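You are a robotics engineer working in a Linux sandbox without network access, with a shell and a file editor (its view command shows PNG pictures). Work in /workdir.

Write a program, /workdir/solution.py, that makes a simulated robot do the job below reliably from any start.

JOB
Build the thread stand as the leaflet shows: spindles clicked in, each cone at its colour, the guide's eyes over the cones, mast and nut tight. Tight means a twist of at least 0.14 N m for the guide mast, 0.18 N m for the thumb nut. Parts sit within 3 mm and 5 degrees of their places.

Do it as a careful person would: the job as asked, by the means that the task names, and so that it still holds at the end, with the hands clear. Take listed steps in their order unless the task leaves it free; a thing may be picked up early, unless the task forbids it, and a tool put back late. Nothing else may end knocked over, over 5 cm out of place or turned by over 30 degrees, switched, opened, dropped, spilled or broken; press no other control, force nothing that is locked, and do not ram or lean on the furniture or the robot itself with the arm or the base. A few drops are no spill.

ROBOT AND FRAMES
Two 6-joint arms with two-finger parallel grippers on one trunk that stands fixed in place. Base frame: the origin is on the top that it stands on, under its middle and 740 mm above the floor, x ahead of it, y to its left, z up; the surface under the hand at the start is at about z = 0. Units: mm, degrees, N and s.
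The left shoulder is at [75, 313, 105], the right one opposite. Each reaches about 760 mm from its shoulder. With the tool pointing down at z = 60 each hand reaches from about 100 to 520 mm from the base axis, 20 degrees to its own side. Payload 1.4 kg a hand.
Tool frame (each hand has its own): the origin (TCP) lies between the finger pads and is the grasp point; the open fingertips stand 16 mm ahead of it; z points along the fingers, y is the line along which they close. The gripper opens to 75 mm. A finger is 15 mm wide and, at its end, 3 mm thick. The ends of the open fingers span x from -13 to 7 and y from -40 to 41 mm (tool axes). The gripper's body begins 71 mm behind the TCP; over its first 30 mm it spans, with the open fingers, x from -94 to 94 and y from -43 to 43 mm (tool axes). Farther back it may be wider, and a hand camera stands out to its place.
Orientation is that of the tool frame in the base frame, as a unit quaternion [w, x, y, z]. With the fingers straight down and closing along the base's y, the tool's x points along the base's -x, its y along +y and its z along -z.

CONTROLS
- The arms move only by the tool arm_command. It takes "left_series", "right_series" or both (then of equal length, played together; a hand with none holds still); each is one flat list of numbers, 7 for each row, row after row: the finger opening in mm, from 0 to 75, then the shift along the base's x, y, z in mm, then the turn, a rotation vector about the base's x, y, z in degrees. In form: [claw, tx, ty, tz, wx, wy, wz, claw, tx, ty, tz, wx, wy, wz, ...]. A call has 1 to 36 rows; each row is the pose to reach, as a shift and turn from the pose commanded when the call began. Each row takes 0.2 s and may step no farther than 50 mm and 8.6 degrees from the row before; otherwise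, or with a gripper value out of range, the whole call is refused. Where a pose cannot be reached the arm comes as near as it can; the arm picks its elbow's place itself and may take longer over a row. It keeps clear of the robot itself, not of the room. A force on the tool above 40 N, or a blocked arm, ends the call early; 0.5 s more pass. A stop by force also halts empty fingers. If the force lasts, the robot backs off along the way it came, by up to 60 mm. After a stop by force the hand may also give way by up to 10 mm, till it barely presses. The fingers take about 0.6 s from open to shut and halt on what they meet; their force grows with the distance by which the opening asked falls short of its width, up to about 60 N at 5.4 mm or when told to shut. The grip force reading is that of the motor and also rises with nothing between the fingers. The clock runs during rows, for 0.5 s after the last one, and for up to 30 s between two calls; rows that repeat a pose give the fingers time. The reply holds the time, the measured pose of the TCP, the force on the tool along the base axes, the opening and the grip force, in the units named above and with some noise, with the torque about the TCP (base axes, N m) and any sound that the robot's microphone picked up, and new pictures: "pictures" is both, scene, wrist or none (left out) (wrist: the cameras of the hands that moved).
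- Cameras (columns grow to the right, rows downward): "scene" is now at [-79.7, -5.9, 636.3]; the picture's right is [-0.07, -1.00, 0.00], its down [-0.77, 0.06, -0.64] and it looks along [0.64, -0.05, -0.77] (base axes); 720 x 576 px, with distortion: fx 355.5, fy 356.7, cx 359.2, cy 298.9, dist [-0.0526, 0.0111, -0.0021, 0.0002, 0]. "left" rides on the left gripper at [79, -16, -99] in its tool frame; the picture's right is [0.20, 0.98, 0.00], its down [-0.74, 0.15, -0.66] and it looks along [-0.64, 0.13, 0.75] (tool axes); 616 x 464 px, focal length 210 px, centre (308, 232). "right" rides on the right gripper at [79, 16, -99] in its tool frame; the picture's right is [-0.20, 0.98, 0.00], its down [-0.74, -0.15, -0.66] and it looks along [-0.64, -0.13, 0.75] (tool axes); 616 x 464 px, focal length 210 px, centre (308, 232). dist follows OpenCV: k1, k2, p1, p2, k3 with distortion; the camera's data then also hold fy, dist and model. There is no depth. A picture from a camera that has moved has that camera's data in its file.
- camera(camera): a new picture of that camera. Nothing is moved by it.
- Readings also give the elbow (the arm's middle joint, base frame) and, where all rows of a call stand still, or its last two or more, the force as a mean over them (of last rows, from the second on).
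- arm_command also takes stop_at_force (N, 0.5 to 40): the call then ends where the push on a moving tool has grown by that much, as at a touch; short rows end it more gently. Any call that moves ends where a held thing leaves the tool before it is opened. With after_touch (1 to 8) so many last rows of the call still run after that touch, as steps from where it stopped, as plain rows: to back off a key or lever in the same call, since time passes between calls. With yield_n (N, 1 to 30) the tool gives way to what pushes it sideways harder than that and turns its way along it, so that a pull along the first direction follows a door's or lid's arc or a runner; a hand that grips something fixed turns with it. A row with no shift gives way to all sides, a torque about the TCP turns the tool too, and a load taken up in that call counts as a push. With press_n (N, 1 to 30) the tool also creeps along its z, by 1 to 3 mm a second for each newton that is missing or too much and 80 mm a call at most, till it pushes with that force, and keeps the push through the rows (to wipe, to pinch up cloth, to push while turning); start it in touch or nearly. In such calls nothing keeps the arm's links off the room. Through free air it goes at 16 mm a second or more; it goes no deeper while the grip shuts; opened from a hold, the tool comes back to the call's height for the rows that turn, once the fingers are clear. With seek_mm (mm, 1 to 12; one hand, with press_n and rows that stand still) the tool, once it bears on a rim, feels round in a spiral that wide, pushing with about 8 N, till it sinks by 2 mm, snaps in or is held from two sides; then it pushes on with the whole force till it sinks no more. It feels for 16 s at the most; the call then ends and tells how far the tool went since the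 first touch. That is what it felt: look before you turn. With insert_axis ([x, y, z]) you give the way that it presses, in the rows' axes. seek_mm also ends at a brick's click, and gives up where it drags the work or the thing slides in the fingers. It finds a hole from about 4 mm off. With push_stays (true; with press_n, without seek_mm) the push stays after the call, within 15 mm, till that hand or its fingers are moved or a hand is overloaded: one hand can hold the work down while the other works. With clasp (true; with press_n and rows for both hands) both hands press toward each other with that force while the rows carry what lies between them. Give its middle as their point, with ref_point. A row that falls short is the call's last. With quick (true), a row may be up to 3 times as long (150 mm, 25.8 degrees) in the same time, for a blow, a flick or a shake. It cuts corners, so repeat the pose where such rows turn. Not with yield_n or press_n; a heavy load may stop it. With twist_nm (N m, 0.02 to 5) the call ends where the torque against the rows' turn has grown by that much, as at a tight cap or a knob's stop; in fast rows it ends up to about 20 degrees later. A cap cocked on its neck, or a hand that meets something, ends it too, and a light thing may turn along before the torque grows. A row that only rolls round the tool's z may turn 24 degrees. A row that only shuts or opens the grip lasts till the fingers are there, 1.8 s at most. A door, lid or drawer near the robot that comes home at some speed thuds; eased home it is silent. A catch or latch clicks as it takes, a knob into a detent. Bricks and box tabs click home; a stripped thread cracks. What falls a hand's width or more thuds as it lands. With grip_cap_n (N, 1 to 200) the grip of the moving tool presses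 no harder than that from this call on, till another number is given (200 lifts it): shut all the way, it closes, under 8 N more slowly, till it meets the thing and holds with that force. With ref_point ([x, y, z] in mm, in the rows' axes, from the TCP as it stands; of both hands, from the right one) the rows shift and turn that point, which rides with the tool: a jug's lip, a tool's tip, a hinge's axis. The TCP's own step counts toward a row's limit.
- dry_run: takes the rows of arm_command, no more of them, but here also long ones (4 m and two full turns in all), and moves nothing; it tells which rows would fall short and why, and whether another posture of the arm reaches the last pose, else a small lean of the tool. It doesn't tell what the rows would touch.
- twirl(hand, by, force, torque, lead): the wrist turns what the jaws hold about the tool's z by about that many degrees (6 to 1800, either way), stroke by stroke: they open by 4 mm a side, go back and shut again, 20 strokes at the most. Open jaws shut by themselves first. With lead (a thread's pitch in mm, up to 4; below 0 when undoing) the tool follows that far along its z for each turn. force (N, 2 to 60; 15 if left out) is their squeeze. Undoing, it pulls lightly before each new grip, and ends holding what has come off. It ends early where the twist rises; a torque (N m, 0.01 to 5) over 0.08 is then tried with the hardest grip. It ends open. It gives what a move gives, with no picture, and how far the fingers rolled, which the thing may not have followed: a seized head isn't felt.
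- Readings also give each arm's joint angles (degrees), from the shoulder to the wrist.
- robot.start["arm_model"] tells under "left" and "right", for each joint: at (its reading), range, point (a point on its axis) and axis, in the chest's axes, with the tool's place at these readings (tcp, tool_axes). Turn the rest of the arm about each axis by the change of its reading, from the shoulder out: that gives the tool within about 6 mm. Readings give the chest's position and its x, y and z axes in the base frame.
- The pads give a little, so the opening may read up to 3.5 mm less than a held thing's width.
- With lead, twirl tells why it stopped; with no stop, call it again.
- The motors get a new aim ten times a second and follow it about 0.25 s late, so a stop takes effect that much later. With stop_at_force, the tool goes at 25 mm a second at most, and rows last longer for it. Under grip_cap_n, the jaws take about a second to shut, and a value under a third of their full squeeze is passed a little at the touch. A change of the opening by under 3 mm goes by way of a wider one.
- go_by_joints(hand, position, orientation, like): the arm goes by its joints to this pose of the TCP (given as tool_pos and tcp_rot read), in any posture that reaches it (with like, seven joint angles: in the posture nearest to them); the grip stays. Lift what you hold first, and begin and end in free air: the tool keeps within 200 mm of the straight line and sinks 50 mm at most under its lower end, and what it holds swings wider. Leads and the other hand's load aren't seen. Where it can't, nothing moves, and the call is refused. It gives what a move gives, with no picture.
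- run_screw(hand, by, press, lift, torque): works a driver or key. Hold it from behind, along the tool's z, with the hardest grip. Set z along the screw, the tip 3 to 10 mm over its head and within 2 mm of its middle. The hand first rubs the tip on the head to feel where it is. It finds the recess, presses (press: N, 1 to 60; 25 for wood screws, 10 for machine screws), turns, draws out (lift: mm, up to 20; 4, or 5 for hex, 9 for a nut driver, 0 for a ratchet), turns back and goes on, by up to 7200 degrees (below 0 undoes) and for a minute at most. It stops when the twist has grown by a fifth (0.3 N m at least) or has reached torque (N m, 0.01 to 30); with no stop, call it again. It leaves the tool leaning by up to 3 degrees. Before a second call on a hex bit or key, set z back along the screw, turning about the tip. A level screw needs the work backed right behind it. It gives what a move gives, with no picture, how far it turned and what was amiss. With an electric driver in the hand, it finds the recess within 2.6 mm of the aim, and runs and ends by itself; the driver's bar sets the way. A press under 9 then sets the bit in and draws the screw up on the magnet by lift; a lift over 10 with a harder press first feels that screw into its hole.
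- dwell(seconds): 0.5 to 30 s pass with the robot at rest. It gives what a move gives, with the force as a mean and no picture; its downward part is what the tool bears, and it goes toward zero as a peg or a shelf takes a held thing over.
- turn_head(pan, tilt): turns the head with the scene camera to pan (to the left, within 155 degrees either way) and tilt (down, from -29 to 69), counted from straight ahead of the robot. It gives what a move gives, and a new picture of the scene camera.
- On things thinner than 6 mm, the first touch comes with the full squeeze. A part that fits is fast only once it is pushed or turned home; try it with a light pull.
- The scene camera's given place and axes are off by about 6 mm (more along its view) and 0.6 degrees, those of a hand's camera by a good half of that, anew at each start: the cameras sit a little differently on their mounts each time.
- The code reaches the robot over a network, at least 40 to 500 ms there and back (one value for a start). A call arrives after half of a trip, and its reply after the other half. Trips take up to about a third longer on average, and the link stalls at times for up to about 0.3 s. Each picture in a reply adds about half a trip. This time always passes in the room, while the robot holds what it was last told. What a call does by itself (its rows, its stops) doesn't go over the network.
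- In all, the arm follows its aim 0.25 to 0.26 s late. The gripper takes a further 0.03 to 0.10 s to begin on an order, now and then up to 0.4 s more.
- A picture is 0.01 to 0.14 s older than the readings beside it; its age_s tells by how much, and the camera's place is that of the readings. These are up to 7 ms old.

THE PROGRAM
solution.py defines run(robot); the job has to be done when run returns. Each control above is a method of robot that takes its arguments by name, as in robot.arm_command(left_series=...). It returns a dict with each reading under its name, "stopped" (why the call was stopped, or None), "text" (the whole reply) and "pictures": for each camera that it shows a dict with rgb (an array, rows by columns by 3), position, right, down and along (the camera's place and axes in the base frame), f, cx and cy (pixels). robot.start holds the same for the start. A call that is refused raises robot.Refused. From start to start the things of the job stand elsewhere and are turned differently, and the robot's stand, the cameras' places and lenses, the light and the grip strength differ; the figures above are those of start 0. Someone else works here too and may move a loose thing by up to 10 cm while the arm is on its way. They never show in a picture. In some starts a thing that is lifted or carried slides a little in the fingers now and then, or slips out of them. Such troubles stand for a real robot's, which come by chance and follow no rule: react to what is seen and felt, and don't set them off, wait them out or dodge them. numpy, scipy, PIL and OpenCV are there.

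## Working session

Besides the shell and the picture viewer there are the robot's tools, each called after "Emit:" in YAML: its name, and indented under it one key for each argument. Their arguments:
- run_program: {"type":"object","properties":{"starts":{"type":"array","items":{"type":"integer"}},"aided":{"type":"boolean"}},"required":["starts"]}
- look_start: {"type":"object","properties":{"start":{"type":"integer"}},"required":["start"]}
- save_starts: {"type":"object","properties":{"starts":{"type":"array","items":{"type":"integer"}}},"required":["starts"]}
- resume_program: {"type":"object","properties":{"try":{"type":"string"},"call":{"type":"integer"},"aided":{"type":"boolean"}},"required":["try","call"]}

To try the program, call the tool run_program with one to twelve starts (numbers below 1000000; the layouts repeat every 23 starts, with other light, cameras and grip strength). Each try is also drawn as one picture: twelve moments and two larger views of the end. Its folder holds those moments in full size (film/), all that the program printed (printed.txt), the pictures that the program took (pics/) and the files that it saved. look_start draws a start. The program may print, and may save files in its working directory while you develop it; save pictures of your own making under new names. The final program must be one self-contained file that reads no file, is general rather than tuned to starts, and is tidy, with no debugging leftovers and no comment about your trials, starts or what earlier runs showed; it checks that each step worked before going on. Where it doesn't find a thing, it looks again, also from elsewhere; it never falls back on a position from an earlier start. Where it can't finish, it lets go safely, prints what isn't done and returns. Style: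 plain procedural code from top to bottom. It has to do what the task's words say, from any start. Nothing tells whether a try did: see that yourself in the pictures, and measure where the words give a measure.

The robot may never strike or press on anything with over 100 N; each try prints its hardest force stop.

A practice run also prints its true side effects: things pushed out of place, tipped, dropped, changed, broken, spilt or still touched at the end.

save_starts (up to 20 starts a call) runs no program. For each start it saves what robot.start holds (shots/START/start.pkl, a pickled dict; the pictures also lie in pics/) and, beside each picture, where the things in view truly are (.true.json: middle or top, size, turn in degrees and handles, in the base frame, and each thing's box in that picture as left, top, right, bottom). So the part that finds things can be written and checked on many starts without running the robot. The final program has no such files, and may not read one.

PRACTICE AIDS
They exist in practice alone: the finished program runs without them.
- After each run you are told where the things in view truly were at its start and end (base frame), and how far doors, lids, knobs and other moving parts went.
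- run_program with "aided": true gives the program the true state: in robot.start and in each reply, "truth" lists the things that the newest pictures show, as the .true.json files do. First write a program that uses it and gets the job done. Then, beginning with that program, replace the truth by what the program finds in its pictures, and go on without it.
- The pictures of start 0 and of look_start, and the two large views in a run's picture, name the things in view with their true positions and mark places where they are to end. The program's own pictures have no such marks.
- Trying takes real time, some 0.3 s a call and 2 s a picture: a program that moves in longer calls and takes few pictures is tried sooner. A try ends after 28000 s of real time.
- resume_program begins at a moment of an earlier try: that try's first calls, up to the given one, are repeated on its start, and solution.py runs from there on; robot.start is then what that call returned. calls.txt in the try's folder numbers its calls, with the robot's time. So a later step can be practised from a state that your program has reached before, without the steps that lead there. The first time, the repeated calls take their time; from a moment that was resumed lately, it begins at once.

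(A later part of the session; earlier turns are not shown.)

```bash
cd /workdir && cat src/p3*.py src/p4*.py
```

```text
# ------------------------------------------------------------------ pictures

TINTS = ("steel", "grey", "dark", "light", "brass") + COLOURS
WOOD = {}
POSTS = np.array([[0, 0, 0, *UP, 90, 52, 40], [0, 0, 60, -0.28, 0, 0.96, 300, 24, 24]]
                 + [[*SHOULDER[hand][:2], 0, *UP, 135, 46, 46] for hand in SIDE]
                 + [[SHOULDER[hand][0], SHOULDER[hand][1] + aside, 0, *UP, 4, 50, 50] for hand in SIDE for aside in (-70, 70)])
SAMPLES = np.random.default_rng(0).standard_normal((1500, 6))
NEAR_FINGER = np.array([(6, 0, 16), (6, 3, 16), (-4, 0, 16), (6, 26, -60), (6, 2, -60), (-48, 0, -22),
                        (-70, 0, -60), (-14, 38, -66)], float)
PALM_CORNERS = np.array([(x, y * half, z) for y in (-1, 1) for x, half, z in (
    (2, 46, -72), (2, 46, -90), (-14, 46, -58), (-94, 46, -54), (-40, 56, -90), (-14, 40, -150))], float)


def project(view, local):
    """Pixels of points given in the camera's frame."""
    depth = np.maximum(local[..., 2], 5)
    x, y = local[..., 0] / depth, local[..., 1] / depth
    if view["dist"].any():
        k1, k2, p1, p2 = view["dist"][:4]
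        r2 = np.minimum(x * x + y * y, 4)
        scale = 1 + r2 * (k1 + k2 * r2) + 2 * p1 * y + 2 * p2 * x
        x, y = x * scale + p2 * r2, y * scale + p1 * r2
    lens = view["lens"]
    return np.stack([x * lens[0, 0] + lens[0, 2], y * lens[1, 1] + lens[1, 2]], -1)


def pixels_of(view, points):
    eye, axes = camera_pose(view)
    return project(view, (points - eye) @ axes)


def points_at_height(view, pixels, height):
    """Where the pixels' rays come down to a height; far away for rays that do not."""
    eye, axes = camera_pose(view)
    flat = cv2.undistortPoints(np.array(pixels, float).reshape(-1, 1, 2), view["lens"], view["dist"])[:, 0]
    rays = np.c_[flat, np.ones(len(flat))] @ axes.T
    return eye + rays * (abs(eye[2] - height) / np.maximum(-rays[:, 2:], 1e-3))


def on_table(points):
    return (points[:, 0] > 20) & (points[:, 0] < 700) & (points[:, 1] > -720) & (points[:, 1] < 900)


def robot_mask(view):
    """The pixels that the robot itself fills, and the picture's rim."""
    mask = np.ones(view["rgb"].shape[:2], np.uint8)
    mask[4:-4, 4:-4] = 0
    eye, axes = camera_pose(view)
    for hand, arm in ARMS.items():
        if hand == view["camera"]:
            seat = camera_seat(hand)
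            finger = NEAR_FINGER + [0, arm["gap"] / 2, 0]
            for corners in (finger, finger * [1, -1, 1], PALM_CORNERS):
                hull = cv2.convexHull(project(view, (corners - seat[0]) @ seat[1]).round().astype(np.int32))
                cv2.fillConvexPoly(mask, hull, 1)
                cv2.polylines(mask, [hull], True, 1, 4)
        else:
            balls = np.vstack(arm_balls(hand, arm["joints"], arm["gap"]))
            local = (balls[:, :3] - eye) @ axes
            for pixel, at, radius in zip(project(view, local), local, balls[:, 3]):
                if at[2] > max(60, 0.45 * norm(at)):
                    cv2.circle(mask, pixel.astype(int), int(view["lens"][0, 0] * radius * norm(at) / at[2] ** 2 + 2), 1, -1)
    return mask > 0


def tint_maps(light, red, warm):
    """How much each pixel looks like each of TINTS, from its brightness and hue relative to the wood."""
    def near(centre_red, centre_warm, inner, outer):
        return ramp(np.hypot(red - centre_red, warm - centre_warm), outer, inner)
    grey = near(-0.16, -0.3, 0.12, 0.29)
    dark = np.maximum(grey, ramp(light, -0.8, -1.3) * near(-0.1, -0.2, 0.3, 0.45)) * ramp(light, 0.05, -0.55)
    return np.stack([0 * grey, grey, dark, grey * ramp(light, -0.7, 0), near(0.17, 0.6, 0.28, 0.52),
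                     near(1.1, -0.2, 0.45, 0.9), near(-0.65, -0.9, 0.33, 0.62), near(-0.85, 0.2, 0.32, 0.62),
                     near(-0.02, 0.75, 0.28, 0.58)])


def edge_maps(tones):
    """The strength, from 0 to 1, of an edge across each of eight directions."""
    tones = tones * np.float32([1, 1.3, 1.3])
    across, down = (cv2.Sobel(tones, cv2.CV_32F, dx, 1 - dx, scale=1 / 8) for dx in (1, 0))
    xx, xy, yy = (across * across).sum(-1), (across * down).sum(-1), (down * down).sum(-1)
    maps = []
    for angle in np.arange(8) * np.pi / 8:
        c, s = float(np.cos(angle)), float(np.sin(angle))
        strength = c * c * xx + 2 * c * s * xy + s * s * yy
        maps.append(strength / (strength + 0.05 ** 2 + 4 * (xx + yy - strength)))
    return np.stack(maps)


def make_view(camera, picture):
    """A picture with its camera's data and the maps that the fits work on."""
    axes = Rotation.from_matrix(np.transpose([picture["right"], picture["down"], picture["along"]])).as_matrix()
    view = dict(camera=camera, given=(np.array(picture["position"], float), axes),
                dist=np.array(picture.get("dist", np.zeros(5)), float),
                rgb=cv2.GaussianBlur(np.float32(picture["rgb"]), (0, 0), 0.6),
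                lens=np.array([[picture["f"], 0, picture["cx"] - 0.5],
                               [0, picture.get("fy", picture["f"]), picture["cy"] - 0.5], [0, 0, 1]]))
    if camera in SIDE:
        view["joints"] = inverse(camera, chain(view["given"], invert(MOUNT[camera])))
        note_joints(camera, view["joints"])
    view["hidden"] = robot_mask(view)
    logs = np.log(view["rgb"] + 12)
    tones = np.dstack([logs.mean(-1), logs[..., 0] - logs[..., 1], logs[..., 1] - logs[..., 2]])
    rows, columns = np.array(np.nonzero(~view["hidden"][::6, ::6])) * 6
    table = tones[rows, columns][on_table(points_at_height(view, np.c_[columns, rows], 0))]
    table = table[(abs(table[:, 1] - 0.2) < 0.15) & (abs(table[:, 2] - 0.38) < 0.17)]
    if len(table) > 300:
        WOOD[camera] = np.median(table, 0)
    view["tones"] = tones - WOOD.get(camera, np.float32([4.9, 0.17, 0.32]))
    view["tints"] = tint_maps(*cv2.split(view["tones"]))
    view["edges"] = edge_maps(tones)
    return view


# ------------------------------------------------------------------ outlines

def ring(radius, spacing):
    count = max(int(2 * np.pi * radius / spacing), 10)
    angles = np.arange(count) * (2 * np.pi / count)
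    return np.array([np.cos(angles), np.sin(angles), 0 * angles]).T


def marks(points, along, outward, tint):
    """Outline samples: rows of (point, direction of the edge, outward direction, tint inside)."""
    rows = np.empty((len(points), 10))
    rows[:, :3], rows[:, 3:6], rows[:, 6:9], rows[:, 9] = points, along, outward, TINTS.index(tint)
    return rows


def moved_marks(pose, rows):
    return np.c_[rows[:, :3] @ pose[1].T + pose[0], rows[:, 3:6] @ pose[1].T, rows[:, 6:9] @ pose[1].T, rows[:, 9]]


def body_outline(body, eye, spacing):
    """The rims and flanks of a turned body that stand out for an eye given in the body's frame."""
    profile, tint, rounding = body["profile"], body["colour"], body["rounding"]
    steps = np.diff(profile, axis=0)
    normals = steps[:, ::-1] * [1, -1] / norm(steps, axis=1)[:, None]
    found = []
    for index in range(1, len(profile) - 1):
        before, after = normals[index - 1], normals[index]
        if before[0] * after[1] - before[1] * after[0] > 0:
            corner = profile[index] - rounding * (before + after) / (1 + before @ after)
            spokes = ring(corner[0], spacing)
            sight = np.c_[spokes @ eye, np.full(len(spokes), eye[2])] - corner
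            faces = (sight @ before > 0).astype(int) + (sight @ after > 0)
            across = sight[:, ::-1] * [1, -1]
            outward = np.where(faces[:, None] == 1, across * (across @ (before + after))[:, None], before + after)
            outward = (spokes * outward[:, :1] + UP * outward[:, 1:]) / norm(outward, axis=1)[:, None]
            rows = marks(spokes * corner[0] + UP * corner[1] + rounding * outward, spokes @ rot_z(np.pi / 2), outward, tint)
            rows[faces == 2, 9] = TINTS.index("steel")
            found.append(rows[(faces == 1) | ((faces == 2) & (index in body["creases"]))])
    for (radius, height), step, normal in zip(profile, steps, normals):
        if step[1] > 2:
            cosine = (radius - normal[1] * (eye[2] - height) / normal[0]) / max(norm(eye[:2]), 1e-6)
            count = int(norm(step) / spacing) + 1
            flank = [radius, height] + step * (np.arange(count)[:, None] + 0.5) / count
            for sign in (-1, 1) if abs(cosine) < 1 else ():
                spoke = rot_z(np.arctan2(eye[1], eye[0]) + sign * np.arccos(cosine))[:, 0]
                plane = np.array([spoke, UP])
                found.append(marks(flank @ plane, step @ plane / norm(step), normal @ plane, tint))
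    return np.vstack(found)


def disc_outline(centre, radius, spacing, tint):
    spokes = ring(radius, 0.7 * spacing)
    return marks(centre + radius * spokes, spokes @ rot_z(np.pi / 2), spokes, tint)


def far_edges(half, eye, spacing, tint):
    """Those edges of a block's top face behind which the eye sees the table."""
    found = []
    for quarter in range(4):
        (outward, along, _), reach, length = rot_z(quarter * np.pi / 2).T, half[quarter % 2], half[1 - quarter % 2]
        if eye @ outward < reach:
            stations = np.arange(-0.86 * length, 0.86 * length, 2.5 * spacing)[:, None]
            found.append(marks(reach * outward + stations * along, along, outward, tint))
    return found


def shape_outline(kind, eye, spacing):
    """The outline of a part in its own frame; the rack's takes in the spindles that stand in it."""
    if kind == "plate":
        found = far_edges([PLATE_HALF] * 2, eye, spacing, "light")
        for hole, dot, colour in zip(HOLES, DOTS, PARTS["plate"]["colours"]):
            found += [disc_outline(hole, 4.9, spacing, "dark"), disc_outline(dot, 10.3, spacing, colour)]
    elif kind == "rack":
        found = far_edges(RACK_HALF, eye, spacing, "steel")
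        for name, hole in RACK_HOLES.items():
            foot = hole - PIN * UP
            found.append(moved_marks((foot, np.eye(3)), shape_outline("spindle", eye - foot, 1.5 * spacing))
                         if name in racked() else disc_outline(hole, 5.2, spacing, "steel"))
    else:
        found = [moved_marks(body["pose"], body_outline(body, (eye - body["pose"][0]) @ body["pose"][1], spacing))
                 for body in SHAPES[kind] if body["colour"]]
    rows = np.vstack(found)
    return rows[~blocked(eye, rows[:, :3], FRUSTA[kind], -0.6)]


def blocked(eye, points, frusta, margin):
    """Whether the line from each point to the eye passes through one of the frusta, grown by a margin."""
    if not len(frusta):
        return np.zeros(len(points), bool)
    rays, starts = eye - points, points[:, None] - frusta[:, :3]
    axis, length, foot, top = frusta[:, 3:6], frusta[:, 6], frusta[:, 7], frusta[:, 8]
    level, climb = (starts * axis).sum(-1), rays @ axis.T + 1e-9
    ends = (-margin - level) / climb, (length + margin - level) / climb
    first, last = np.maximum(np.minimum(*ends), 0), np.minimum(np.maximum(*ends), 1)
    radius, growth = foot + margin + (top - foot) / length * level, (top - foot) / length * climb
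    a = (rays ** 2).sum(-1)[:, None] - climb ** 2 - growth ** 2
    b = (starts * rays[:, None]).sum(-1) - level * climb - radius * growth
    c = (starts ** 2).sum(-1) - level ** 2 - radius ** 2
    least = np.min([t * (a * t + 2 * b) + c for t in (first, last, np.clip(-b / (a + 1e-9), first, last))], 0)
    return ((least < 0) & (first < last)).any(1)


def whole_outline(view, kind, pose, pitch):
    """A part's outline, sampled every few pixels: points, their outward directions in the picture, and tints."""
    eye, axes = camera_pose(view)
    local_eye = (eye - pose[0]) @ pose[1]
    rows = moved_marks(pose, shape_outline(kind, local_eye, pitch * norm(local_eye - MIDDLE[kind]) / view["lens"][0, 0]))
    local = (rows[:, :3] - eye) @ axes
    pixels = project(view, local)
    normals = (project(view, local + 0.1 * rows[:, 3:6] @ axes) - pixels)[:, ::-1] * [1, -1]
    normals *= np.sign(((project(view, local + 0.1 * rows[:, 6:9] @ axes) - pixels) * normals).sum(1))[:, None]
    normals /= norm(normals, axis=1)[:, None] + 1e-12
    return rows[:, :3], normals, rows[:, 9].astype(int)


def outline(view, kind, pose, others, pitch=2.5):
    """That much of an outline as nothing hides, and what share of the whole it is."""
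    eye, axes = camera_pose(view)
    points, normals, tints = whole_outline(view, kind, pose, pitch)
    local = (points - eye) @ axes
    shown = ~lookup(view["hidden"][None], 0, project(view, local)) & (local[:, 2] > 25)
    shown[shown] = ~blocked(eye, points[shown], others, 1.0)
    return points[shown], normals[shown], tints[shown], shown.sum() / max(len(shown), 1)


def lookup(maps, layers, pixels):
    columns = np.clip(pixels[..., 0] + 0.5, 0, maps.shape[2] - 1).astype(int)
    rows = np.clip(pixels[..., 1] + 0.5, 0, maps.shape[1] - 1).astype(int)
    return maps[layers, rows, columns]


def match(view, pixels, normals, tints, reach=1.5):
    """How well each outline sample lies on an edge that has the part's colour on its inner side."""
    directions = np.round(np.arctan2(normals[:, 1], normals[:, 0]) * 8 / np.pi).astype(int) % 8
    edge = lookup(view["edges"], directions, pixels)
    inside = lookup(view["tints"], tints, pixels - reach * normals)
    outside = lookup(view["tints"], tints, pixels + reach * normals)
    return np.where(tints == 0, edge, 0.5 * edge * (0.3 + 0.7 * inside) + 0.5 * (inside - 0.8 * outside))


def standing_frusta(*without):
    """All that is known to stand about or be held, as frusta."""
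    return np.vstack([frusta_at(part["kind"], part_pose(name)) for name, part in PARTS.items() if name not in without]
                     + [POSTS])


# ------------------------------------------------------------------ fitting a part to a picture

def pixel_rates(view, points, centre):
    """The points' pixels, and how these move with a shift of the part and a turn about its centre."""
    pixels = pixels_of(view, points)
    moves = [np.tile(unit, (len(points), 1)) for unit in np.eye(3)] + [np.cross(unit, points - centre) for unit in np.eye(3)]
    return pixels, (pixels_of(view, points + 1e-4 * np.array(moves)) - pixels) / 1e-4


def nudged(pose, change):
    return pose[0] + change[:3], turn(change[3:]) @ pose[1]


def edge_offsets(view, pixels, normals, width):
    """How far along its normal each sample lies from the likeliest edge, and how clear that edge is."""
    steps = np.arange(-5, 5.1, 0.5)
    lines = pixels[:, None] + normals[:, None] * steps[:, None]
    aside = normals[:, None, ::-1] * [0.8, -0.8]
    shades = sum(cv2.remap(view["rgb"], np.float32(lines + k * aside), None, cv2.INTER_CUBIC) for k in (-1, 0, 1)) / 3
    slope = norm(shades[:, 2:] - shades[:, :-2], axis=2) / (norm(shades, axis=2).mean(1)[:, None] + 25)
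    before, middle, after = slope[:, :-2], slope[:, 1:-1], slope[:, 2:]
    merit = np.sqrt(middle) * (middle >= before) * (middle > after) * np.exp(-0.5 * (steps[2:-2] / width) ** 2)
    best = np.arange(len(pixels)), merit.argmax(1)
< truncated lines 285-330 >
...- design @ solution
        guess = solution[:6]
    swell = information[:6, 6] / (information[6, 6] + 1)
    return dict(guess=guess, share=share, count=len(points), pose=nudged(pose, root @ guess),
                information=information[:6, :6] - np.outer(swell, information[6, :6]), pull=pull[:6] - swell * pull[6],
                snug=float(np.mean(np.minimum(2 * clear, 1) / (1 + (misses / 0.8) ** 4))),
                score=float(match(view, pixels, normals, tints).mean()))


def evidence(fit, cov):
    """The log likelihood of a fit under a prior of this covariance."""
    spread = np.eye(6) + cov @ fit["information"]
    return (fit["pull"] @ np.linalg.solve(spread, cov @ fit["pull"]) - np.linalg.slogdet(spread)[1]) / 2


def best_fit(view, kind, pose, others, firm, slide=np.zeros((6, 1))):
    """The likeliest fit of a part whose pose has the covariance firm, unless it has slid in the modes of slide."""
    root = np.linalg.cholesky(firm + slide @ slide.T)
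    whiten = np.linalg.inv(root)
    guesses = rough_fits(view, kind, pose, others, root) + [np.zeros(6)] * bool(slide.any())
    fits = list(filter(None, (fine_fit(view, kind, pose, others, root, guess) for guess in guesses)))
    for fit in fits:
        slid = evidence(fit, np.eye(6)) > evidence(fit, whiten @ firm @ whiten.T) + 6
        fit.update(whiten=whiten, slid=slid, merit=fit["snug"] + fit["score"] - 0.008 * norm(fit["guess"]) ** 2 - 0.03 * slid)
    return max(fits, key=lambda fit: fit["merit"], default=None)


def measure(view, name, least=0.45, loose=np.zeros((6, 1)), learn=True):
    """Fits a part to a picture and takes the fit in. True: seen, False: not there, None: not in view.

    The part may have slid in the modes of loose; the fit itself tells whether it has.
    """
    part, pose, camera = PARTS[name], part_pose(name), camera_pose(view)
    others = standing_frusta(name, *(racked() if name == "rack" else ()))
    points, _, _, share = outline(view, part["kind"], pose, others)
    if len(points) < 12 or share < 0.15:
        return None
    rows = sensitivity(lambda: chain(camera, chain(invert(camera_pose(view)), part_pose(name))),
                       [name, view["camera"], part["holder"]])
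    blur = np.diag(pose_spread(0.05 + 0.12 * norm(pose[0] - camera[0]) / view["lens"][0, 0], 0.2, 0.08, 0.08) ** 2)
    fit = best_fit(view, part["kind"], pose, others, rows @ BELIEF["cov"] @ rows.T + blur,
                   rows[:, BELIEF["slots"][name]] @ loose)
    if not fit:
        return None
    view.setdefault("fits", {})[name] = f"{fit['snug']:.2f}/{fit['score']:.2f}/{share:.1f}/{norm(fit['guess']):.1f}" + " SLID" * bool(fit["slid"])  # dbg
    least -= 0.08 * (part["kind"] in ("spindle", "rack"))
    if fit["snug"] < least or (fit["score"] < 0.7 * least and fit["snug"] < 0.8) or norm(fit["guess"]) > 6:
        if share < 0.5:
            return None
        part["misses"] += 1
        return False
    part["misses"] = 0
    if learn and not part["unsure"]:
        doubt(name, loose * fit["slid"])
        soften = np.linalg.inv(np.eye(6) + fit["information"] @ fit["whiten"] @ blur @ fit["whiten"].T)
        fuse(fit["whiten"] @ rows, soften @ fit["information"], soften @ fit["pull"])
    return True


# ------------------------------------------------------------------ finding things on the table

BOXES = {}
LEAFLET_HALF = 210
TABLE_GRID = np.mgrid[30:690:3, -670:860:3, 0:1].reshape(3, -1).T.astype(float)
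KEY_SPOTS = {"pad": ("dark", [10]), "adapter": ("dark", [17]), "guide": ("dark", [8]), "nut": ("brass", [18]),
             "mast": ("grey", [165]), "spindle": ("grey", [30, 85]), "rack": ("grey", [89]),
             **{colour: (colour, [40]) for colour in COLOURS}}
LEAST_SCORE = {"pad": 0.5, "adapter": 0.48, "guide": 0.45, "nut": 0.52, "mast": 0.48, "spindle": 0.45, "rack": 0.4,
               **{colour: 0.4 for colour in COLOURS}}
EMPTY_SPOTS = []


def find_plate(view):
    """Finds the square of four colour dots, and so the plate and which colour belongs where."""
    dots = []
    for colour in COLOURS:
        _, _, stats, centres = cv2.connectedComponentsWithStats(np.uint8(view["tints"][TINTS.index(colour)] > 0.5))
        places = points_at_height(view, centres, PLATE_TOP)
        dots.append(places[(stats[:, 4] > 12) & (stats[:, 4] < 220) & on_table(places)])
    best = None
    for choice in np.ndindex(*map(len, dots)):
        places = np.array([dot[index] for dot, index in zip(dots, choice)])
        spokes = (places - places.mean(0)) @ [1, 1j, 0]
        axes = rot_z(np.angle(-np.sum(spokes ** 4)) / 4)
        misses = norm((places - places.mean(0)) @ axes - DOTS[:, None], axis=2)
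        if best is None or misses.min(1).max() < best[0]:
            best = misses.min(1).max(), (places.mean(0), axes), [COLOURS[index] for index in misses.argmin(1)]
    if best is None or best[0] > 9:
        return False
    set_part("plate", "plate", best[1], pose_spread(12, 0.7, 0.05, 2))
    PARTS["plate"]["colours"] = best[2]
    return bool(measure(view, "plate"))


def find_leaflet(view):
    """Notes the leaflet's foot line behind the plate, so that the hands keep off it."""
    centre = part_pose("plate")[0]
    grid = np.mgrid[125:500:4, -330:331:10, 0:1].T[0] + [*centre[:2], 0]
    paper = lookup(view["tints"], TINTS.index("grey"), pixels_of(view, grid))
    runs = np.lib.stride_tricks.sliding_window_view(paper, 8, axis=1).min(2) > 0.4
    feet = grid[np.arange(len(grid)), runs.argmax(1)][runs.any(1)] - [0, centre[1], 0]
    inner = feet[abs(feet[:, 1]) < 150]
    if len(inner) > 15:
        slope = np.median((inner[8:, 0] - inner[:-8, 0]) / (inner[8:, 1] - inner[:-8, 1]))
        ahead = np.median(inner[:, 0] - slope * inner[:, 1])
        along, middles = feet[abs(feet[:, 0] - ahead - slope * feet[:, 1]) < 12, 1], np.arange(-120, 121, 5)
        counts = (abs(along - middles[:, None]) <= LEAFLET_HALF).sum(1)
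        middles = middles[counts >= counts.max() - 1]
        axes = rot_z(-np.arctan(slope)) @ rot_y(12 * DEG)
        BOXES["leaflet"] = (([ahead, centre[1], 0] + axes @ [20, middles.mean(), 150], axes),
                            np.array([22, LEAFLET_HALF + np.ptp(middles) / 2, 160]))


def unexplained(view, *without):
    """The pixels that neither the robot nor a known part fills."""
    mask = cv2.dilate(np.uint8(view["hidden"]), np.ones((9, 9), np.uint8))
    eye, axes = camera_pose(view)
    spokes = ring(1, 0.4)
    for row in standing_frusta(*without):
        rim = spokes[:, :2] @ np.linalg.svd(row[None, 3:6])[2][1:]
        local = (row[:3] + np.vstack([rim * row[7], rim * row[8] + row[3:6] * row[6]]) - eye) @ axes
        if local[:, 2].min() > 20:
            hull = cv2.convexHull(project(view, local).round().astype(np.int32))
            cv2.fillConvexPoly(mask, hull, 1)
            cv2.polylines(mask, [hull], True, 1, 3)
    return mask == 0


def scores_at(view, kind, places, axes, free):
    """How well the part's outline matches at each of many places; hidden stretches count a little against it.

    A few samples of the outline sort out the hopeless places first.
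    """
    scores = np.zeros(len(places))
    cells = pixels_of(view, places) // (0.35 * view["lens"][0, 0]) @ [1000, 1]
    for cell in np.unique(cells):
        group = np.nonzero(cells == cell)[0]
        middle = places[group].mean(0)
        whole = whole_outline(view, kind, (middle, axes), 3)
        for step in (len(whole[0]) // 14 + 1, 1):
            points, normals, tints = (column[::step] for column in whole)
            pixels = pixels_of(view, points + (places[group] - middle)[:, None])
            shown = lookup(free[None], 0, pixels)
            scores[group] = (match(view, pixels, normals, tints) * shown).sum(1) / (0.75 * shown.sum(1) + 0.25 * len(points) + 1)
            group = group[scores[group] > 0.25]
    return scores


def over_plate(places, margin=0.0):
    return abs((places - part_pose("plate")[0]) @ part_pose("plate")[1])[..., :2].max(-1) < PLATE_HALF + margin


def vacant_spots(view, name, without):
    """The spots in a camera's range at which a part may lie: on the table or, once it was lost, on the plate."""
    spots = TABLE_GRID[(view["camera"] == "scene") | (norm((TABLE_GRID - camera_pose(view)[0])[:, :2], axis=1) < 420)]
    free = ~over_plate(spots, 8) | (over_plate(spots, -8) & (name in LOST))
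    if "leaflet" in BOXES:
        (middle, axes), half = BOXES["leaflet"]
        local = (spots - middle) @ axes
        free &= (local[:, 0] < -half[0] - 18) | (abs(local[:, 1]) > half[1] + local[:, 0])
    for row in standing_frusta("plate", *without):
        if row[2] < 12 and row[5] > 0.9:
            free &= (spots[:, 0] - row[0]) ** 2 + (spots[:, 1] - row[1]) ** 2 > (row[7] + 5) ** 2
    return spots[free] + PLATE_TOP * over_plate(spots[free])[:, None] * UP


def candidates(view, name, spots, free):
    """For each way in which a part may rest, the few poses at which its outline matches a picture best.

    Only such poses are scored in which the part's first and last key spot show the right colour.
    """
    kind, chosen = PART_KINDS[name], []
    tint, heights = KEY_SPOTS[kind]
    keys = np.outer(heights, UP) + ([RACK_HOLES[spindle] for spindle in racked()] if kind == "rack" else 0)
    slack = np.ones((9, 9) if kind in COLOURS else (5, 5), np.uint8)
    shade = cv2.dilate(view["tints"][TINTS.index(tint)] * free, slack)[None] > 0.3
    for lean_deg in RESTING_LEANS_DEG[kind][:None if name in LOST else 1]:
        place, axes = standing_on(kind, np.zeros(3), rot_y(lean_deg * DEG))
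        place -= (place + axes @ keys[0]) * [1, 1, 0]
        hits, found = spots[lookup(shade, 0, pixels_of(view, spots + place + axes @ keys[0]))], []
        span, step = {"rack": (360 if name in PARTS else 180, 3), "guide": (90, 3)}.get(kind, (360, 300 / MIDDLE[kind][2] if lean_deg % 180 else 360))
        for spin in map(rot_z, np.arange(0, span, step) * DEG):
            places = hits + spin @ place
            places = places[lookup(shade, 0, pixels_of(view, places + spin @ axes @ keys[-1]))]
            scores = scores_at(view, kind, places, spin @ axes, free)
            found += [(scores[k], (places[k], spin @ axes)) for k in np.nonzero(scores > 0.6 * LEAST_SCORE[kind])[0]]
        best = []
        for _, pose in sorted(found, key=lambda entry: -entry[0])[:2000]:
            if len(best) < (20 if kind == "spindle" else 5) and all(norm(pose[0] - other[0]) > 20 or norm(pose[1] - other[1]) > 1.5 for other in best):
                best.append(pose)
        chosen += best
    if kind == "spindle" and "rack" in PARTS:
        chosen += [chain(part_pose("rack"), (hole - PIN * UP, np.eye(3))) for hole in RACK_HOLES.values()]
    return chosen


def one_sidedness(view, pose):
    """How unlike the two sides of a supposed spindle look, from 0 to 1; if they differ, it is rather the edge of something."""
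    axis = pose[0] + np.outer(np.arange(10, 100, 8), pose[1][:, 2])
    across = np.cross(pose[1][:, 2], pose[0] - camera_pose(view)[0])
    sides = pixels_of(view, axis + np.outer([-14, 14], across / norm(across))[:, None])
    return np.ptp(lookup(view["tints"], TINTS.index("grey"), sides).mean(1))


def missing():
    """The loose parts that were never found, were lost, or were not where they should be at the last look."""
    return [name for name in PART_KINDS if name not in racked() and (name != "rack" or racked())
            and (name not in PARTS or (PARTS[name]["misses"] and not PARTS[name]["holder"]))]


def locate(name, views, radius=np.inf):
    """Looks through some pictures for a part, around where it is expected, and takes the pose that suits them best."""
    kind, without, best = PART_KINDS[name], missing() + racked() * (name == "rack"), (-np.inf, None)
    if name in ("mast", "rack") and name not in LOST:
        masks = [unexplained(view, *without, *(set(PARTS) - {"mast", *RACK_HOLES})) for view in views]
    else:
        masks = [unexplained(view, *without) for view in views]
    expected = part_pose(name)[0] if name in PARTS else LOST.get(name, part_pose("plate")[0])
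    others = standing_frusta(*without)
    notes = []  # dbg
    spots = vacant_spots(views[0], name, without)
    spots = spots[norm(spots - expected, axis=1) < radius + MIDDLE[kind][2]]
    for pose in [pose for view, free in zip(views, masks) for pose in candidates(view, name, spots, free)]:
        middle, scores, snugs = middle_of(kind, pose), [], []
        modes = about(middle - pose[0], pose_spread(3, 0.3, 0.3, 3 + 10 * (kind in ("nut", "adapter"))))
        for view, free in zip(views, masks):
            fit = best_fit(view, kind, pose, others, modes @ modes.T) or dict(pose=pose, snug=0.0)
            pose = fit["pose"]
            scores.append(scores_at(view, kind, pose[0][None], pose[1], free)[0]
                          - (0.2 * one_sidedness(view, pose) if kind == "spindle" else 0))
            snugs.append(fit["snug"])
        score = np.mean(scores)
        if len(views) == 1:
            score -= 0.1 * sum(norm((middle - spot)[:2]) < 30 for spot in EMPTY_SPOTS)
        merit = score + 0.5 * np.mean(snugs) - norm(middle - expected) / 4000
        notes.append((round(float(merit), 2), round(float(score), 2), *middle[:2].round().astype(int).tolist(), round(lean(pose) / DEG), round(np.arctan2(*pose[1][1::-1, 2]) / DEG)))  # dbg
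        if score > LEAST_SCORE[kind] and merit > best[0]:
            best = merit, pose
    dbg("find", name, views[0]["camera"], best[1] is not None, *sorted(notes)[::-1][:4])
    if best[1] is not None:
        note_found(name, best[1], views)


def resting(kind, pose):
    """The pose in which a part would come to rest on the table or the plate."""
    tip = min(np.array(RESTING_LEANS_DEG[kind]) * DEG - lean(pose), key=abs)
    hinge, spot = np.cross(UP, pose[1][:, 2]), middle_of(kind, pose) * [1, 1, 0]
    return standing_on(kind, spot + PLATE_TOP * over_plate(spot) * UP, turn(tip * hinge / (norm(hinge) + 1e-9)) @ pose[1])


def note_found(name, pose, views):
    """Takes in a part that has turned up. One that was lost stays unsure until it has been seen from two sides."""
    kind = PART_KINDS[name]
    if kind == "spindle" and lean(pose) < 45 * DEG:
        set_part(name, kind, pose, pose_spread(2, 0.2, 2, 0), pivot=PIN)
    else:
        pose = resting(kind, pose)
        propped = name in LOST and over_plate(middle_of(kind, pose), 30)
        set_part(name, kind, pose, pose_spread(10, 0.1 + 4 * propped, 0.1 + 5 * propped, 4), pivot=MIDDLE[kind][2])
    for spindle in racked() if kind == "rack" else ():
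        set_part(spindle, "spindle", (RACK_HOLES[spindle] - PIN * UP, np.eye(3)), pose_spread(0.3, 0.2, 0.2, 0), "rack", PIN)
    for view in views:
        measure(view, name, 0.35)
    PARTS[name].update(misses=0, unsure=name in LOST and len(views) < 2)


def find_missing(view, names):
    for name in names:
        if name in missing():
            locate(name, [view])
```

```bash
cd /workdir && cat src/p5*.py src/p6*.py
```

```text
# ------------------------------------------------------------------ room to move

WALL = (np.array([850.0, 0, 400]), np.eye(3)), np.array([100.0, 1500, 500])
KEEP_OFF = np.c_[POSTS[:, :6], [(85, 65, 35), (300, 24, 24)] + [(108, 58, 58)] * 2 + [(58, 38, 36)] * 4]


def skin_of(kind):
    """Points on a part's surface, as balls without size."""
    points = []
    for row in FRUSTA[kind]:
        across = np.linalg.svd(row[None, 3:6])[2][1:]
        for share in np.linspace(0, 1, int(row[6] / 30) + 2):
            radius = row[7] + share * (row[8] - row[7])
            points.append(row[:3] + share * row[6] * row[3:6] + radius * ring(radius, 14)[::1 + 2 * (radius < 9), :2] @ across)
    return np.pad(np.vstack(points), ((0, 0), (0, 1)))


SKIN = {kind: skin_of(kind) for kind in SHAPES}


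def held_by(hand):
    return next((name for name, part in PARTS.items() if part["holder"] == hand), None)


def surroundings(*without):
    """What an arm has to keep clear of: frusta and boxes."""
    boxes = [WALL, *BOXES.values()]
    if "plate" in PARTS:
        boxes.append((raised(part_pose("plate"), -PLATE_TOP / 2), np.array([PLATE_HALF, PLATE_HALF, PLATE_TOP / 2])))
    if "rack" in PARTS:
        boxes.append((raised(part_pose("rack"), -RACK_TOP / 2), RACK_HALF))
    return standing_frusta("rack", *without), boxes


def gaps_to(balls, world):
    """The least gap between the balls and each frustum, each box and, last, the table."""
    (frusta, boxes), centres = world, balls[:, :3]
    feet, axis, length = frusta[:, :3], frusta[:, 3:6], frusta[:, 6]
    level = centres @ axis.T - (feet * axis).sum(1)
    radial = np.sqrt(abs((centres ** 2).sum(1)[:, None] - 2 * centres @ feet.T + (feet ** 2).sum(1) - level ** 2))
    out = radial - frusta[:, 7] - (frusta[:, 8] - frusta[:, 7]) * np.clip(level / length, 0, 1)
    over = np.maximum(-level, level - length)
    gaps = [np.where((out > 0) & (over > 0), np.sqrt(out ** 2 + over ** 2), np.maximum(out, over))]
    for (middle, axes), half in boxes:
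        beyond = abs((centres - middle) @ axes) - half
        gaps.append(norm(np.maximum(beyond, 0), axis=1) + np.minimum(beyond.max(1), 0))
    return (np.column_stack(gaps + [centres[:, 2]]) - balls[:, 3:]).min(0)


def self_room(hand, joints, gap):
    """A measure like a gap that falls to zero where the robot would no longer let the arm come nearer to its body."""
    (upper, fore, wrist, tool), (body, fingers) = links(hand, joints), hand_balls(hand, gap)
    body[body[:, 0] < 0, 3] += 10
    outer = np.vstack([placed(wrist, LINK_BALLS[2]), placed(tool, np.vstack([body, fingers]))])
    every = np.vstack([outer, placed(fore, LINK_BALLS[1]), placed(upper, LINK_BALLS[0][-2:])])
    own = np.array([[*upper[0], *upper[1][:, 2], UPPER_ARM[2], 36, 16]])
    return 3 * (min(gaps_to(every, (KEEP_OFF, []))[:-1].min(), gaps_to(outer, (own, []))[0]) - 11)


def upper_arm_room(balls, world):
    return gaps_to(balls, (world[0][:-len(POSTS)], world[1])).min() - 8


def room_for(hand):
    """A function that tells the least gap around this arm and its load, for any joint angles."""
    held, other, gap = held_by(hand), ARMS[OTHER[hand]], max(ARMS[hand]["gap"], ARMS[hand]["grip"])
    frusta, boxes = surroundings(held)
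    balls = np.vstack(arm_balls(OTHER[hand], other["joints"], other["gap"]))
    balls = np.vstack([balls[balls[:, 3] > 15], balls[balls[:, 3] <= 15][::8] + [0, 0, 0, 14]])
    drums = np.c_[balls[:, :3] - balls[:, 3:] * UP, np.tile(UP, (len(balls), 1)), balls[:, 3:] * [2, 1, 1]]
    world = np.vstack([drums, frusta]), boxes
    load = placed(own_pose(held), SKIN[PARTS[held]["kind"]]) if held else np.zeros((0, 4))

    def room(joints):
        upper, *rest = arm_balls(hand, joints, gap)
        return min(gaps_to(np.vstack(rest + [placed(pose_at(hand, joints), load)]), world).min(),
                   upper_arm_room(upper, world), self_room(hand, joints, gap))
    return room


# ------------------------------------------------------------------ moving the arms

ROBOT = {}
STIFFNESS = np.array([80.0, 80, 80, 40, 10, 10])
FRICTION = np.array([0.4, 0.5, 0.45, 0.5, 0.75, 0.7]) * DEG
LOAD_FRICTION = np.array([0, 0.07, 0.07, 0.35, 0.3, 0]) * DEG
PARKED = {hand: np.array([135 * side, 30, 45, 80, 0, 0]) * DEG for hand, side in SIDE.items()}
FOLDED = np.array([-12, 78, 72, 0, 0]) * DEG
JOINT_SETS = np.array(list(np.ndindex(*[2] * 6))[1:], bool)


class Trouble(Exception):
    """A step did not go as it should."""


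def act(control, **arguments):
    reply = getattr(ROBOT["robot"], control)(**arguments)
    note_reply(reply)
    ROBOT["heard"] += "".join(line for line in reply["text"].splitlines() if line.startswith("heard"))
    return reply


def start_arms(robot):
    ROBOT.update(robot=robot, heard="", pan=None)
    note_reply(robot.start)
    for arm in ARMS.values():
        arm.update(command=arm["joints"], grip=75.0, ease=np.zeros(6), friction=np.ones(6), failed=[])


def stride(hand, first, second):
    """The step between two sets of joint angles, in full rows."""
    (a, a_axes), (b, b_axes) = forward(hand, first), forward(hand, second)
    angle = np.arccos(min((np.sum(a_axes * b_axes) - 1) / 2, 1))
    return max(norm(b - a) / 48, angle / (8.3 * DEG), abs(second - first).max() / (12 * DEG))


def play(hand, commands, **options):
    """Sends joint commands as rows of tool poses."""
    arm = ARMS[hand]
    rows = [arm["command"]]
    for command in commands:
        length = stride(hand, rows[-1], command)
        rows += list(np.linspace(rows[-1], command, 2 if length < 1 else int(1.5 * length) + 2)[1:])
    for first in range(1, len(rows), 36):
        start, series = forward(hand, rows[first - 1]), []
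        for arm["command"] in rows[first:first + 36]:
            place, axes = forward(hand, arm["command"])
            series += [arm["grip"], *(place - start[0]), *(turn_vector(axes @ start[1].T) / DEG)]
        reply = act("arm_command", **{hand + "_series": [float(number) for number in series]}, **options)
        if reply["stopped"]:
            arm["command"] = arm["joints"]
            take_stand(hand)
            if "twist_nm" in options and "torque" in reply["stopped"]:
                break
            raise Trouble(f"the {hand} arm was stopped: {reply['stopped']}")
        if "out of reach" in reply["text"]:
            wanted, arm["command"] = arm["command"], arm["joints"]
            take_stand(hand)
            if stride(hand, wanted, arm["joints"]) > 1:
                raise Trouble(f"the {hand} arm can't get there")
            return play(hand, rows[first + 36:], **options) if rows[first + 36:] else reply
    return reply


def take_stand(hand):
    """Sets the commanded pose outright, as rows only ever add to it."""
    place, axes = forward(hand, ARMS[hand]["command"])
    try:
        act("go_by_joints", hand=hand, position=place.tolist(),
            orientation=np.roll(Rotation.from_matrix(axes).as_quat(), 1).tolist())
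    except ROBOT["robot"].Refused:
        pass


def set_grip(hand, opening, force=200):
    ARMS[hand]["grip"] = opening
    play(hand, [ARMS[hand]["command"]], grip_cap_n=force)


def leads(hand, joints, changes):
    """How far the commands must run ahead of joints that move by these changes, to overcome their friction."""
    arm = ARMS[hand]
    friction = arm["friction"] * (FRICTION + LOAD_FRICTION * abs(weight_torques(joints)))
    return arm["ease"] + friction * np.clip(changes / (0.003 * DEG), -1, 1)


def led(hand, path):
    """The commands that take the joints along a path."""
    changes = np.diff([ARMS[hand]["joints"], *path], axis=0)
    return [joints + leads(hand, joints, change) for joints, change in zip(path, changes)]


def follow(hand, path, learn=True):
    """Leads the joints along a path, a point a row, and leaves them at ease. In free air it learns their friction."""
    arm, commands = ARMS[hand], led(hand, path)
    rest = path[-1] + arm["ease"]
    play(hand, commands + [commands[-1]] * 2 + [rest])
    if learn:
        way = np.sign(commands[-1] - rest) * (abs(commands[-1] - rest) > 0.2 * DEG)
        short = np.clip(path[-1] - arm["joints"], -DEG, DEG) * abs(way)
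        arm["ease"] = np.clip(arm["ease"] + 0.45 * short, -2 * DEG, 2 * DEG)
        arm["friction"] = np.clip(arm["friction"] + 0.12 * way * short / DEG, 0.5, 2)


def paced(hand, points, speed):
    """Points along a path, one for each row, at a share of the full speed and with gentle ends."""
    along = np.cumsum([0] + [stride(hand, a, b) + 1e-6 for a, b in zip(points, points[1:])])
    count, steps = 0, np.zeros(1)
    while steps.sum() < along[-1]:
        count += 1
        steps = np.minimum(np.minimum(0.3 * np.arange(1, count + 1), 0.07 * np.arange(count, 0, -1) ** 1.7), 0.93 * speed)
    stops = np.cumsum(steps) / steps.sum() * along[-1]
    return np.transpose([np.interp(stops, along, column) for column in np.transpose(points)])


def straight(hand, goal, speed=0.5):
    """The path that takes the tool straight to a pose."""
    place, axes = tool_pose(hand)
    shift, spin = goal[0] - place, turn_vector(goal[1] @ axes.T)
    points = [joints_for(hand, (place + share * shift, turn(share * spin) @ axes)) for share in np.linspace(0, 1, 9)]
    return paced(hand, np.clip(points, JOINT_LOW, JOINT_HIGH), speed)


def lifted(hand, joints, height):
    """The arm raised by a height, with the tool swung outward as far as the wrist needs for that."""
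    place, axes = raised(forward(hand, joints), height)
    for swing in np.arange(0, 90, 2) * DEG:
        found = inverse(hand, (place, turn(-swing * rot_z(joints[0])[:, 1]) @ axes))
        if found[3] <= max(JOINT_HIGH[3] - 2 * DEG, joints[3] + 1e-6) and found[2] >= min(32 * DEG, joints[2] - 1e-6):
            break
    return np.clip(found, JOINT_LOW, JOINT_HIGH)


def joined(hand, corners):
    """Closely spaced joint angles along the straight lines between some."""
    return [joints for a, b in zip(corners, corners[1:]) for joints in np.linspace(a, b, int(2 * stride(hand, a, b)) + 3)]


def travel(hand, goal):
    """Goes up, across and down to these joint angles, no higher than the things on the way ask for, or a tall one that is missing.

    To and from its parking place the arm swings round folded, since what stands beside the table is not known.
    """
    room, ends, best = room_for(hand), (ARMS[hand]["joints"], goal), (-np.inf, None)
    least = [min(room(end), 14) - 4 for end in ends]
    via = [np.r_[85 * DEG * SIDE[hand], FOLDED]] if max(end[0] * SIDE[hand] for end in ends) > 120 * DEG else []
    for level in range(240 if set(missing()) & {"mast", "rack", *COLOURS} else 0, 481, 40):
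        rises = [max(level - forward(hand, end)[0][2], 0) for end in ends]
        legs = [[lifted(hand, end, height) for height in np.linspace(0, rise, int(rise / 25) + 2)]
                for end, rise in zip(ends, rises)]
        across = joined(hand, [legs[0][-1], *via, legs[1][-1]])
        spare = min([min(map(room, across)) - 28] + [2 * (min(map(room, leg)) - low) for leg, low in zip(legs, least)])
        if spare > best[0] + 1:
            best = spare, legs[0] + across + legs[1][::-1]
        if spare > 0:
            break
    dbg("  travel", hand, level, best[0])
    if best[0] < -22:
        raise Trouble(f"there is no clear way for the {hand} arm")
    ARMS[hand]["ease"] *= 0.5
    follow(hand, paced(hand, best[1], 1.0), learn=False)
    take_stand(hand)


def park(hand):
    if abs(ARMS[hand]["joints"] - PARKED[hand]).max() > 5 * DEG:
        travel(hand, PARKED[hand])


def park_high(hand):
    """Parks an arm by a way that passes over anything that may stand on the table."""
    joints = ARMS[hand]["joints"]
    corners = [lifted(hand, joints, height) for height in range(0, 181, 30)]
    corners += [np.r_[joints[0], FOLDED], np.r_[0.8 * PARKED[hand][0], FOLDED], PARKED[hand]]
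    follow(hand, paced(hand, joined(hand, corners), 1.0), learn=False)
    take_stand(hand)


def jacobian(hand, joints, point):
    """How a point that rides with the tool shifts, and how the tool turns, with each joint."""
    back = invert(pose_at(hand, joints))
    moves = [chain(pose_at(hand, joints + 1e-5 * unit), back) for unit in np.eye(6)]
    return np.transpose([np.r_[place + axes @ point - point, axes[2, 1], axes[0, 2], axes[1, 0]]
                         for place, axes in moves]) / 1e-5


def nudge(hand, point, miss, allowed):
    """Takes out a small miss (shift, turn) at a point with as few joints as will do, since each one that moves adds scatter."""
    rates, miss = allowed @ jacobian(hand, ARMS[hand]["joints"], point), allowed @ miss
    options = []
    for chosen in JOINT_SETS:
        change = np.zeros(6)
        change[chosen] = np.linalg.solve(rates[:, chosen].T @ rates[:, chosen] + np.eye(chosen.sum()) / (3 * DEG) ** 2,
                                         rates[:, chosen].T @ miss)
        options.append((norm(miss - rates @ change) ** 2 + norm(0.08 * DEG * rates[:, chosen]) ** 2, change))
    change = min(options, key=lambda option: option[0])[1]
    slack = np.clip(ARMS[hand]["slack"] + change / (0.1 * DEG), -1, 1) - ARMS[hand]["slack"]
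    follow(hand, (ARMS[hand]["joints"] + change - 0.7 * value(hand)[12:18] * slack)[None])


def pushing(hand, joints, point, force, torque=(0, 0, 0)):
    """What to add to the joint commands so that the tool exerts a force (N) and a torque (N m) at a point."""
    return jacobian(hand, joints, point).T @ np.r_[np.divide(force, 1000), torque] / STIFFNESS


def relax(hand):
    play(hand, [ARMS[hand]["joints"] + ARMS[hand]["ease"]])


# ------------------------------------------------------------------ looking

def snap(camera):
    return make_view(camera, act("camera", camera=camera)["pictures"][camera])


def looseness(name):
    """The modes in which a part may have slid or been nudged since the last look."""
    kind, holder, (place, axes) = PARTS[name]["kind"], PARTS[name]["holder"], own_pose(name)
    if holder in SIDE:
        swing, roll = 0.5 if kind == "spindle" and name not in LOST else 5, 4 if kind == "guide" else 0.5
        return np.c_[about(8 * UP - place, np.r_[0.7, 0.2, 0.7, np.array([roll, swing, roll]) * DEG]),
                     np.r_[4 * UP @ tool_pose(holder)[1], 0, 0, 0]]
    if holder:
        return about(PIN * UP, pose_spread(0, 0, 3 * (holder == "rack"), 4 * (kind == "guide")))
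    return about(axes @ MIDDLE[kind], pose_spread(5, 0, 0, 4))


def look(camera, *first, reach=np.inf):
    """Takes a picture and fits the named parts, then the others within reach. Returns the view with what it showed."""
    view = snap(camera)
    eye = camera_pose(view)[0]
    others = sorted((name for name in PARTS if name not in racked()), key=lambda name: (
        name != "plate", PARTS[name]["kind"] in ("spindle", "mast", "rack"), norm(part_pose(name)[0] - eye)))
    view["seen"] = {}
    for name in [*first, *others]:
        if name not in view["seen"] and (name in first or norm(part_pose(name)[0] - eye) < reach):
            view["seen"][name] = measure(view, name, loose=looseness(name) * (name in first))
    dbg("  look", camera, " ".join(f"{n}:{'?YN'[[None, True, False].index(s)]}" + ("(" + view.get("fits", {}).get(n, "") + ")") * (n in first or s is False) for n, s in view["seen"].items() if s is not None or n in first))
    return view


def bearing(hand, place):
    return np.arctan2(place[1] - SHOULDER[hand][1], place[0] - SHOULDER[hand][0])


def tool_axes(yaw, tilt):
    """The tool pointing down, tilted toward the yaw's direction, with its fingers closing level."""
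    return rot_z(yaw) @ rot_y(np.pi - tilt)


def viewpoint(hand, spot, aside, tilt, nearest, margin=35):
    """Joint angles from which the hand's camera sees a spot, from as near as there is room; None if there are none."""
    room, axes = room_for(hand), tool_axes(bearing(hand, spot) + aside, tilt)
    for distance in range(nearest, 480, 25):
        joints = joints_for(hand, (spot - axes @ [55 - 0.26 * distance, 0, distance], axes))
        joints = np.clip(joints, JOINT_LOW + 4 * DEG, JOINT_HIGH - 4 * DEG)
        palm = forward(hand, joints)[0] - forward(hand, joints)[1] @ TOOL - SHOULDER[hand]
        if room(joints) > margin and abs(joints[0]) < 100 * DEG and palm @ rot_z(joints[0])[:, 0] > 70:
            return joints
    return None


def survey():
    """Parks the arms and looks over the table until the plate and all parts are found."""
    for hand in SIDE:
        park(hand)
    for pan in (5, 30, -20, 5):
        if pan != ROBOT["pan"]:
            act("turn_head", pan=pan, tilt=55)
            ROBOT["pan"] = pan
        view = look("scene")
        if view["seen"].get("plate") or find_plate(view):
            if "leaflet" not in BOXES:
                find_leaflet(view)
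            find_missing(view, missing())
            if not missing() and pan == 5:
                return
    if "plate" not in PARTS:
        raise Trouble("the base plate is not in sight")


def glance():
    """Sees whether the loose parts are still where they were."""
    view = snap("scene")
    gone = [name for name, part in PARTS.items() if name != "plate" and not part["holder"]
            and measure(view, name, 0.35, learn=False) is False]
    dbg("  glance", gone)
    find_missing(view, gone)


def look_at(spot, aside, nearest, *first):
    """Looks at a spot with the nearer hand's camera, or else with the other's. Returns the view, or None."""
    for hand in sorted(SIDE, key=lambda hand: abs(norm(spot - SHOULDER[hand]) - 330)):
        park(OTHER[hand])
        ARMS[hand]["grip"] = 75.0
        for tilt in (15, 35):
            joints = viewpoint(hand, spot, aside * DEG, tilt * DEG, nearest, 20 + nearest / 10)
            if joints is not None:
                travel(hand, joints)
                return look(hand, *first, reach=2 * nearest + 150)
    return None


def examine(name):
    """Looks from several sides at a part that has turned up again, to tell for sure how it lies."""
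    spot = middle_of(PARTS[name]["kind"], part_pose(name))
    views = list(filter(None, (look_at(spot, aside, 50) for aside in (-50, 50, 0))))
    forget(name)
    if views:
        locate(name, views, 70)
    if name in PARTS:
        PARTS[name]["unsure"] = False
    else:
        EMPTY_SPOTS.append(spot)


def seek(names):
    """Looks with the hands' cameras till these parts are found: where they were last known, and then all over the table."""
    spots = [part_pose(name)[0] if name in PARTS else LOST[name] for name in names if name in PARTS or name in LOST]
    spots += [np.array([x, y, 0.0]) for x, y in ((210, 300), (130, 490), (130, 110), (520, 330), (130, -110), (210, -300),
                                                 (130, -490), (520, 50), (330, 580), (520, -250), (330, -520))]
    for spot in spots:
        view = look_at(spot, 0, 130) if set(names) & set(missing()) else None
        if view:
            find_missing(view, missing())


def calibrate(hand):
    """Looks at the known parts from several postures, which tells the arm's and the camera's errors."""
    places = np.array([part_pose(name)[0] for name in PARTS])
    own = places[np.argsort(norm(places - SHOULDER[hand] - [300, 0, 0], axis=1))[:6]].mean(0)
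    plate = part_pose("plate")[0]
    for spot, aside, tilt, nearest in ((plate, 0, 40, 330), (plate, 50, 35, 260), (own, 55, 30, 220),
                                       (own, -55, 30, 170), (own, 0, 15, 120), (plate, -55, 25, 120), (plate, 10, 10, 90)):
        joints = viewpoint(hand, spot, aside * SIDE[hand] * DEG, tilt * DEG, nearest, 30 + nearest / 8)
        if joints is not None:
            travel(hand, joints)
            view = look(hand, "plate", reach=600)
            if any(view["seen"].values()):
                find_missing(view, [name for name in missing() if name not in PARTS])
```

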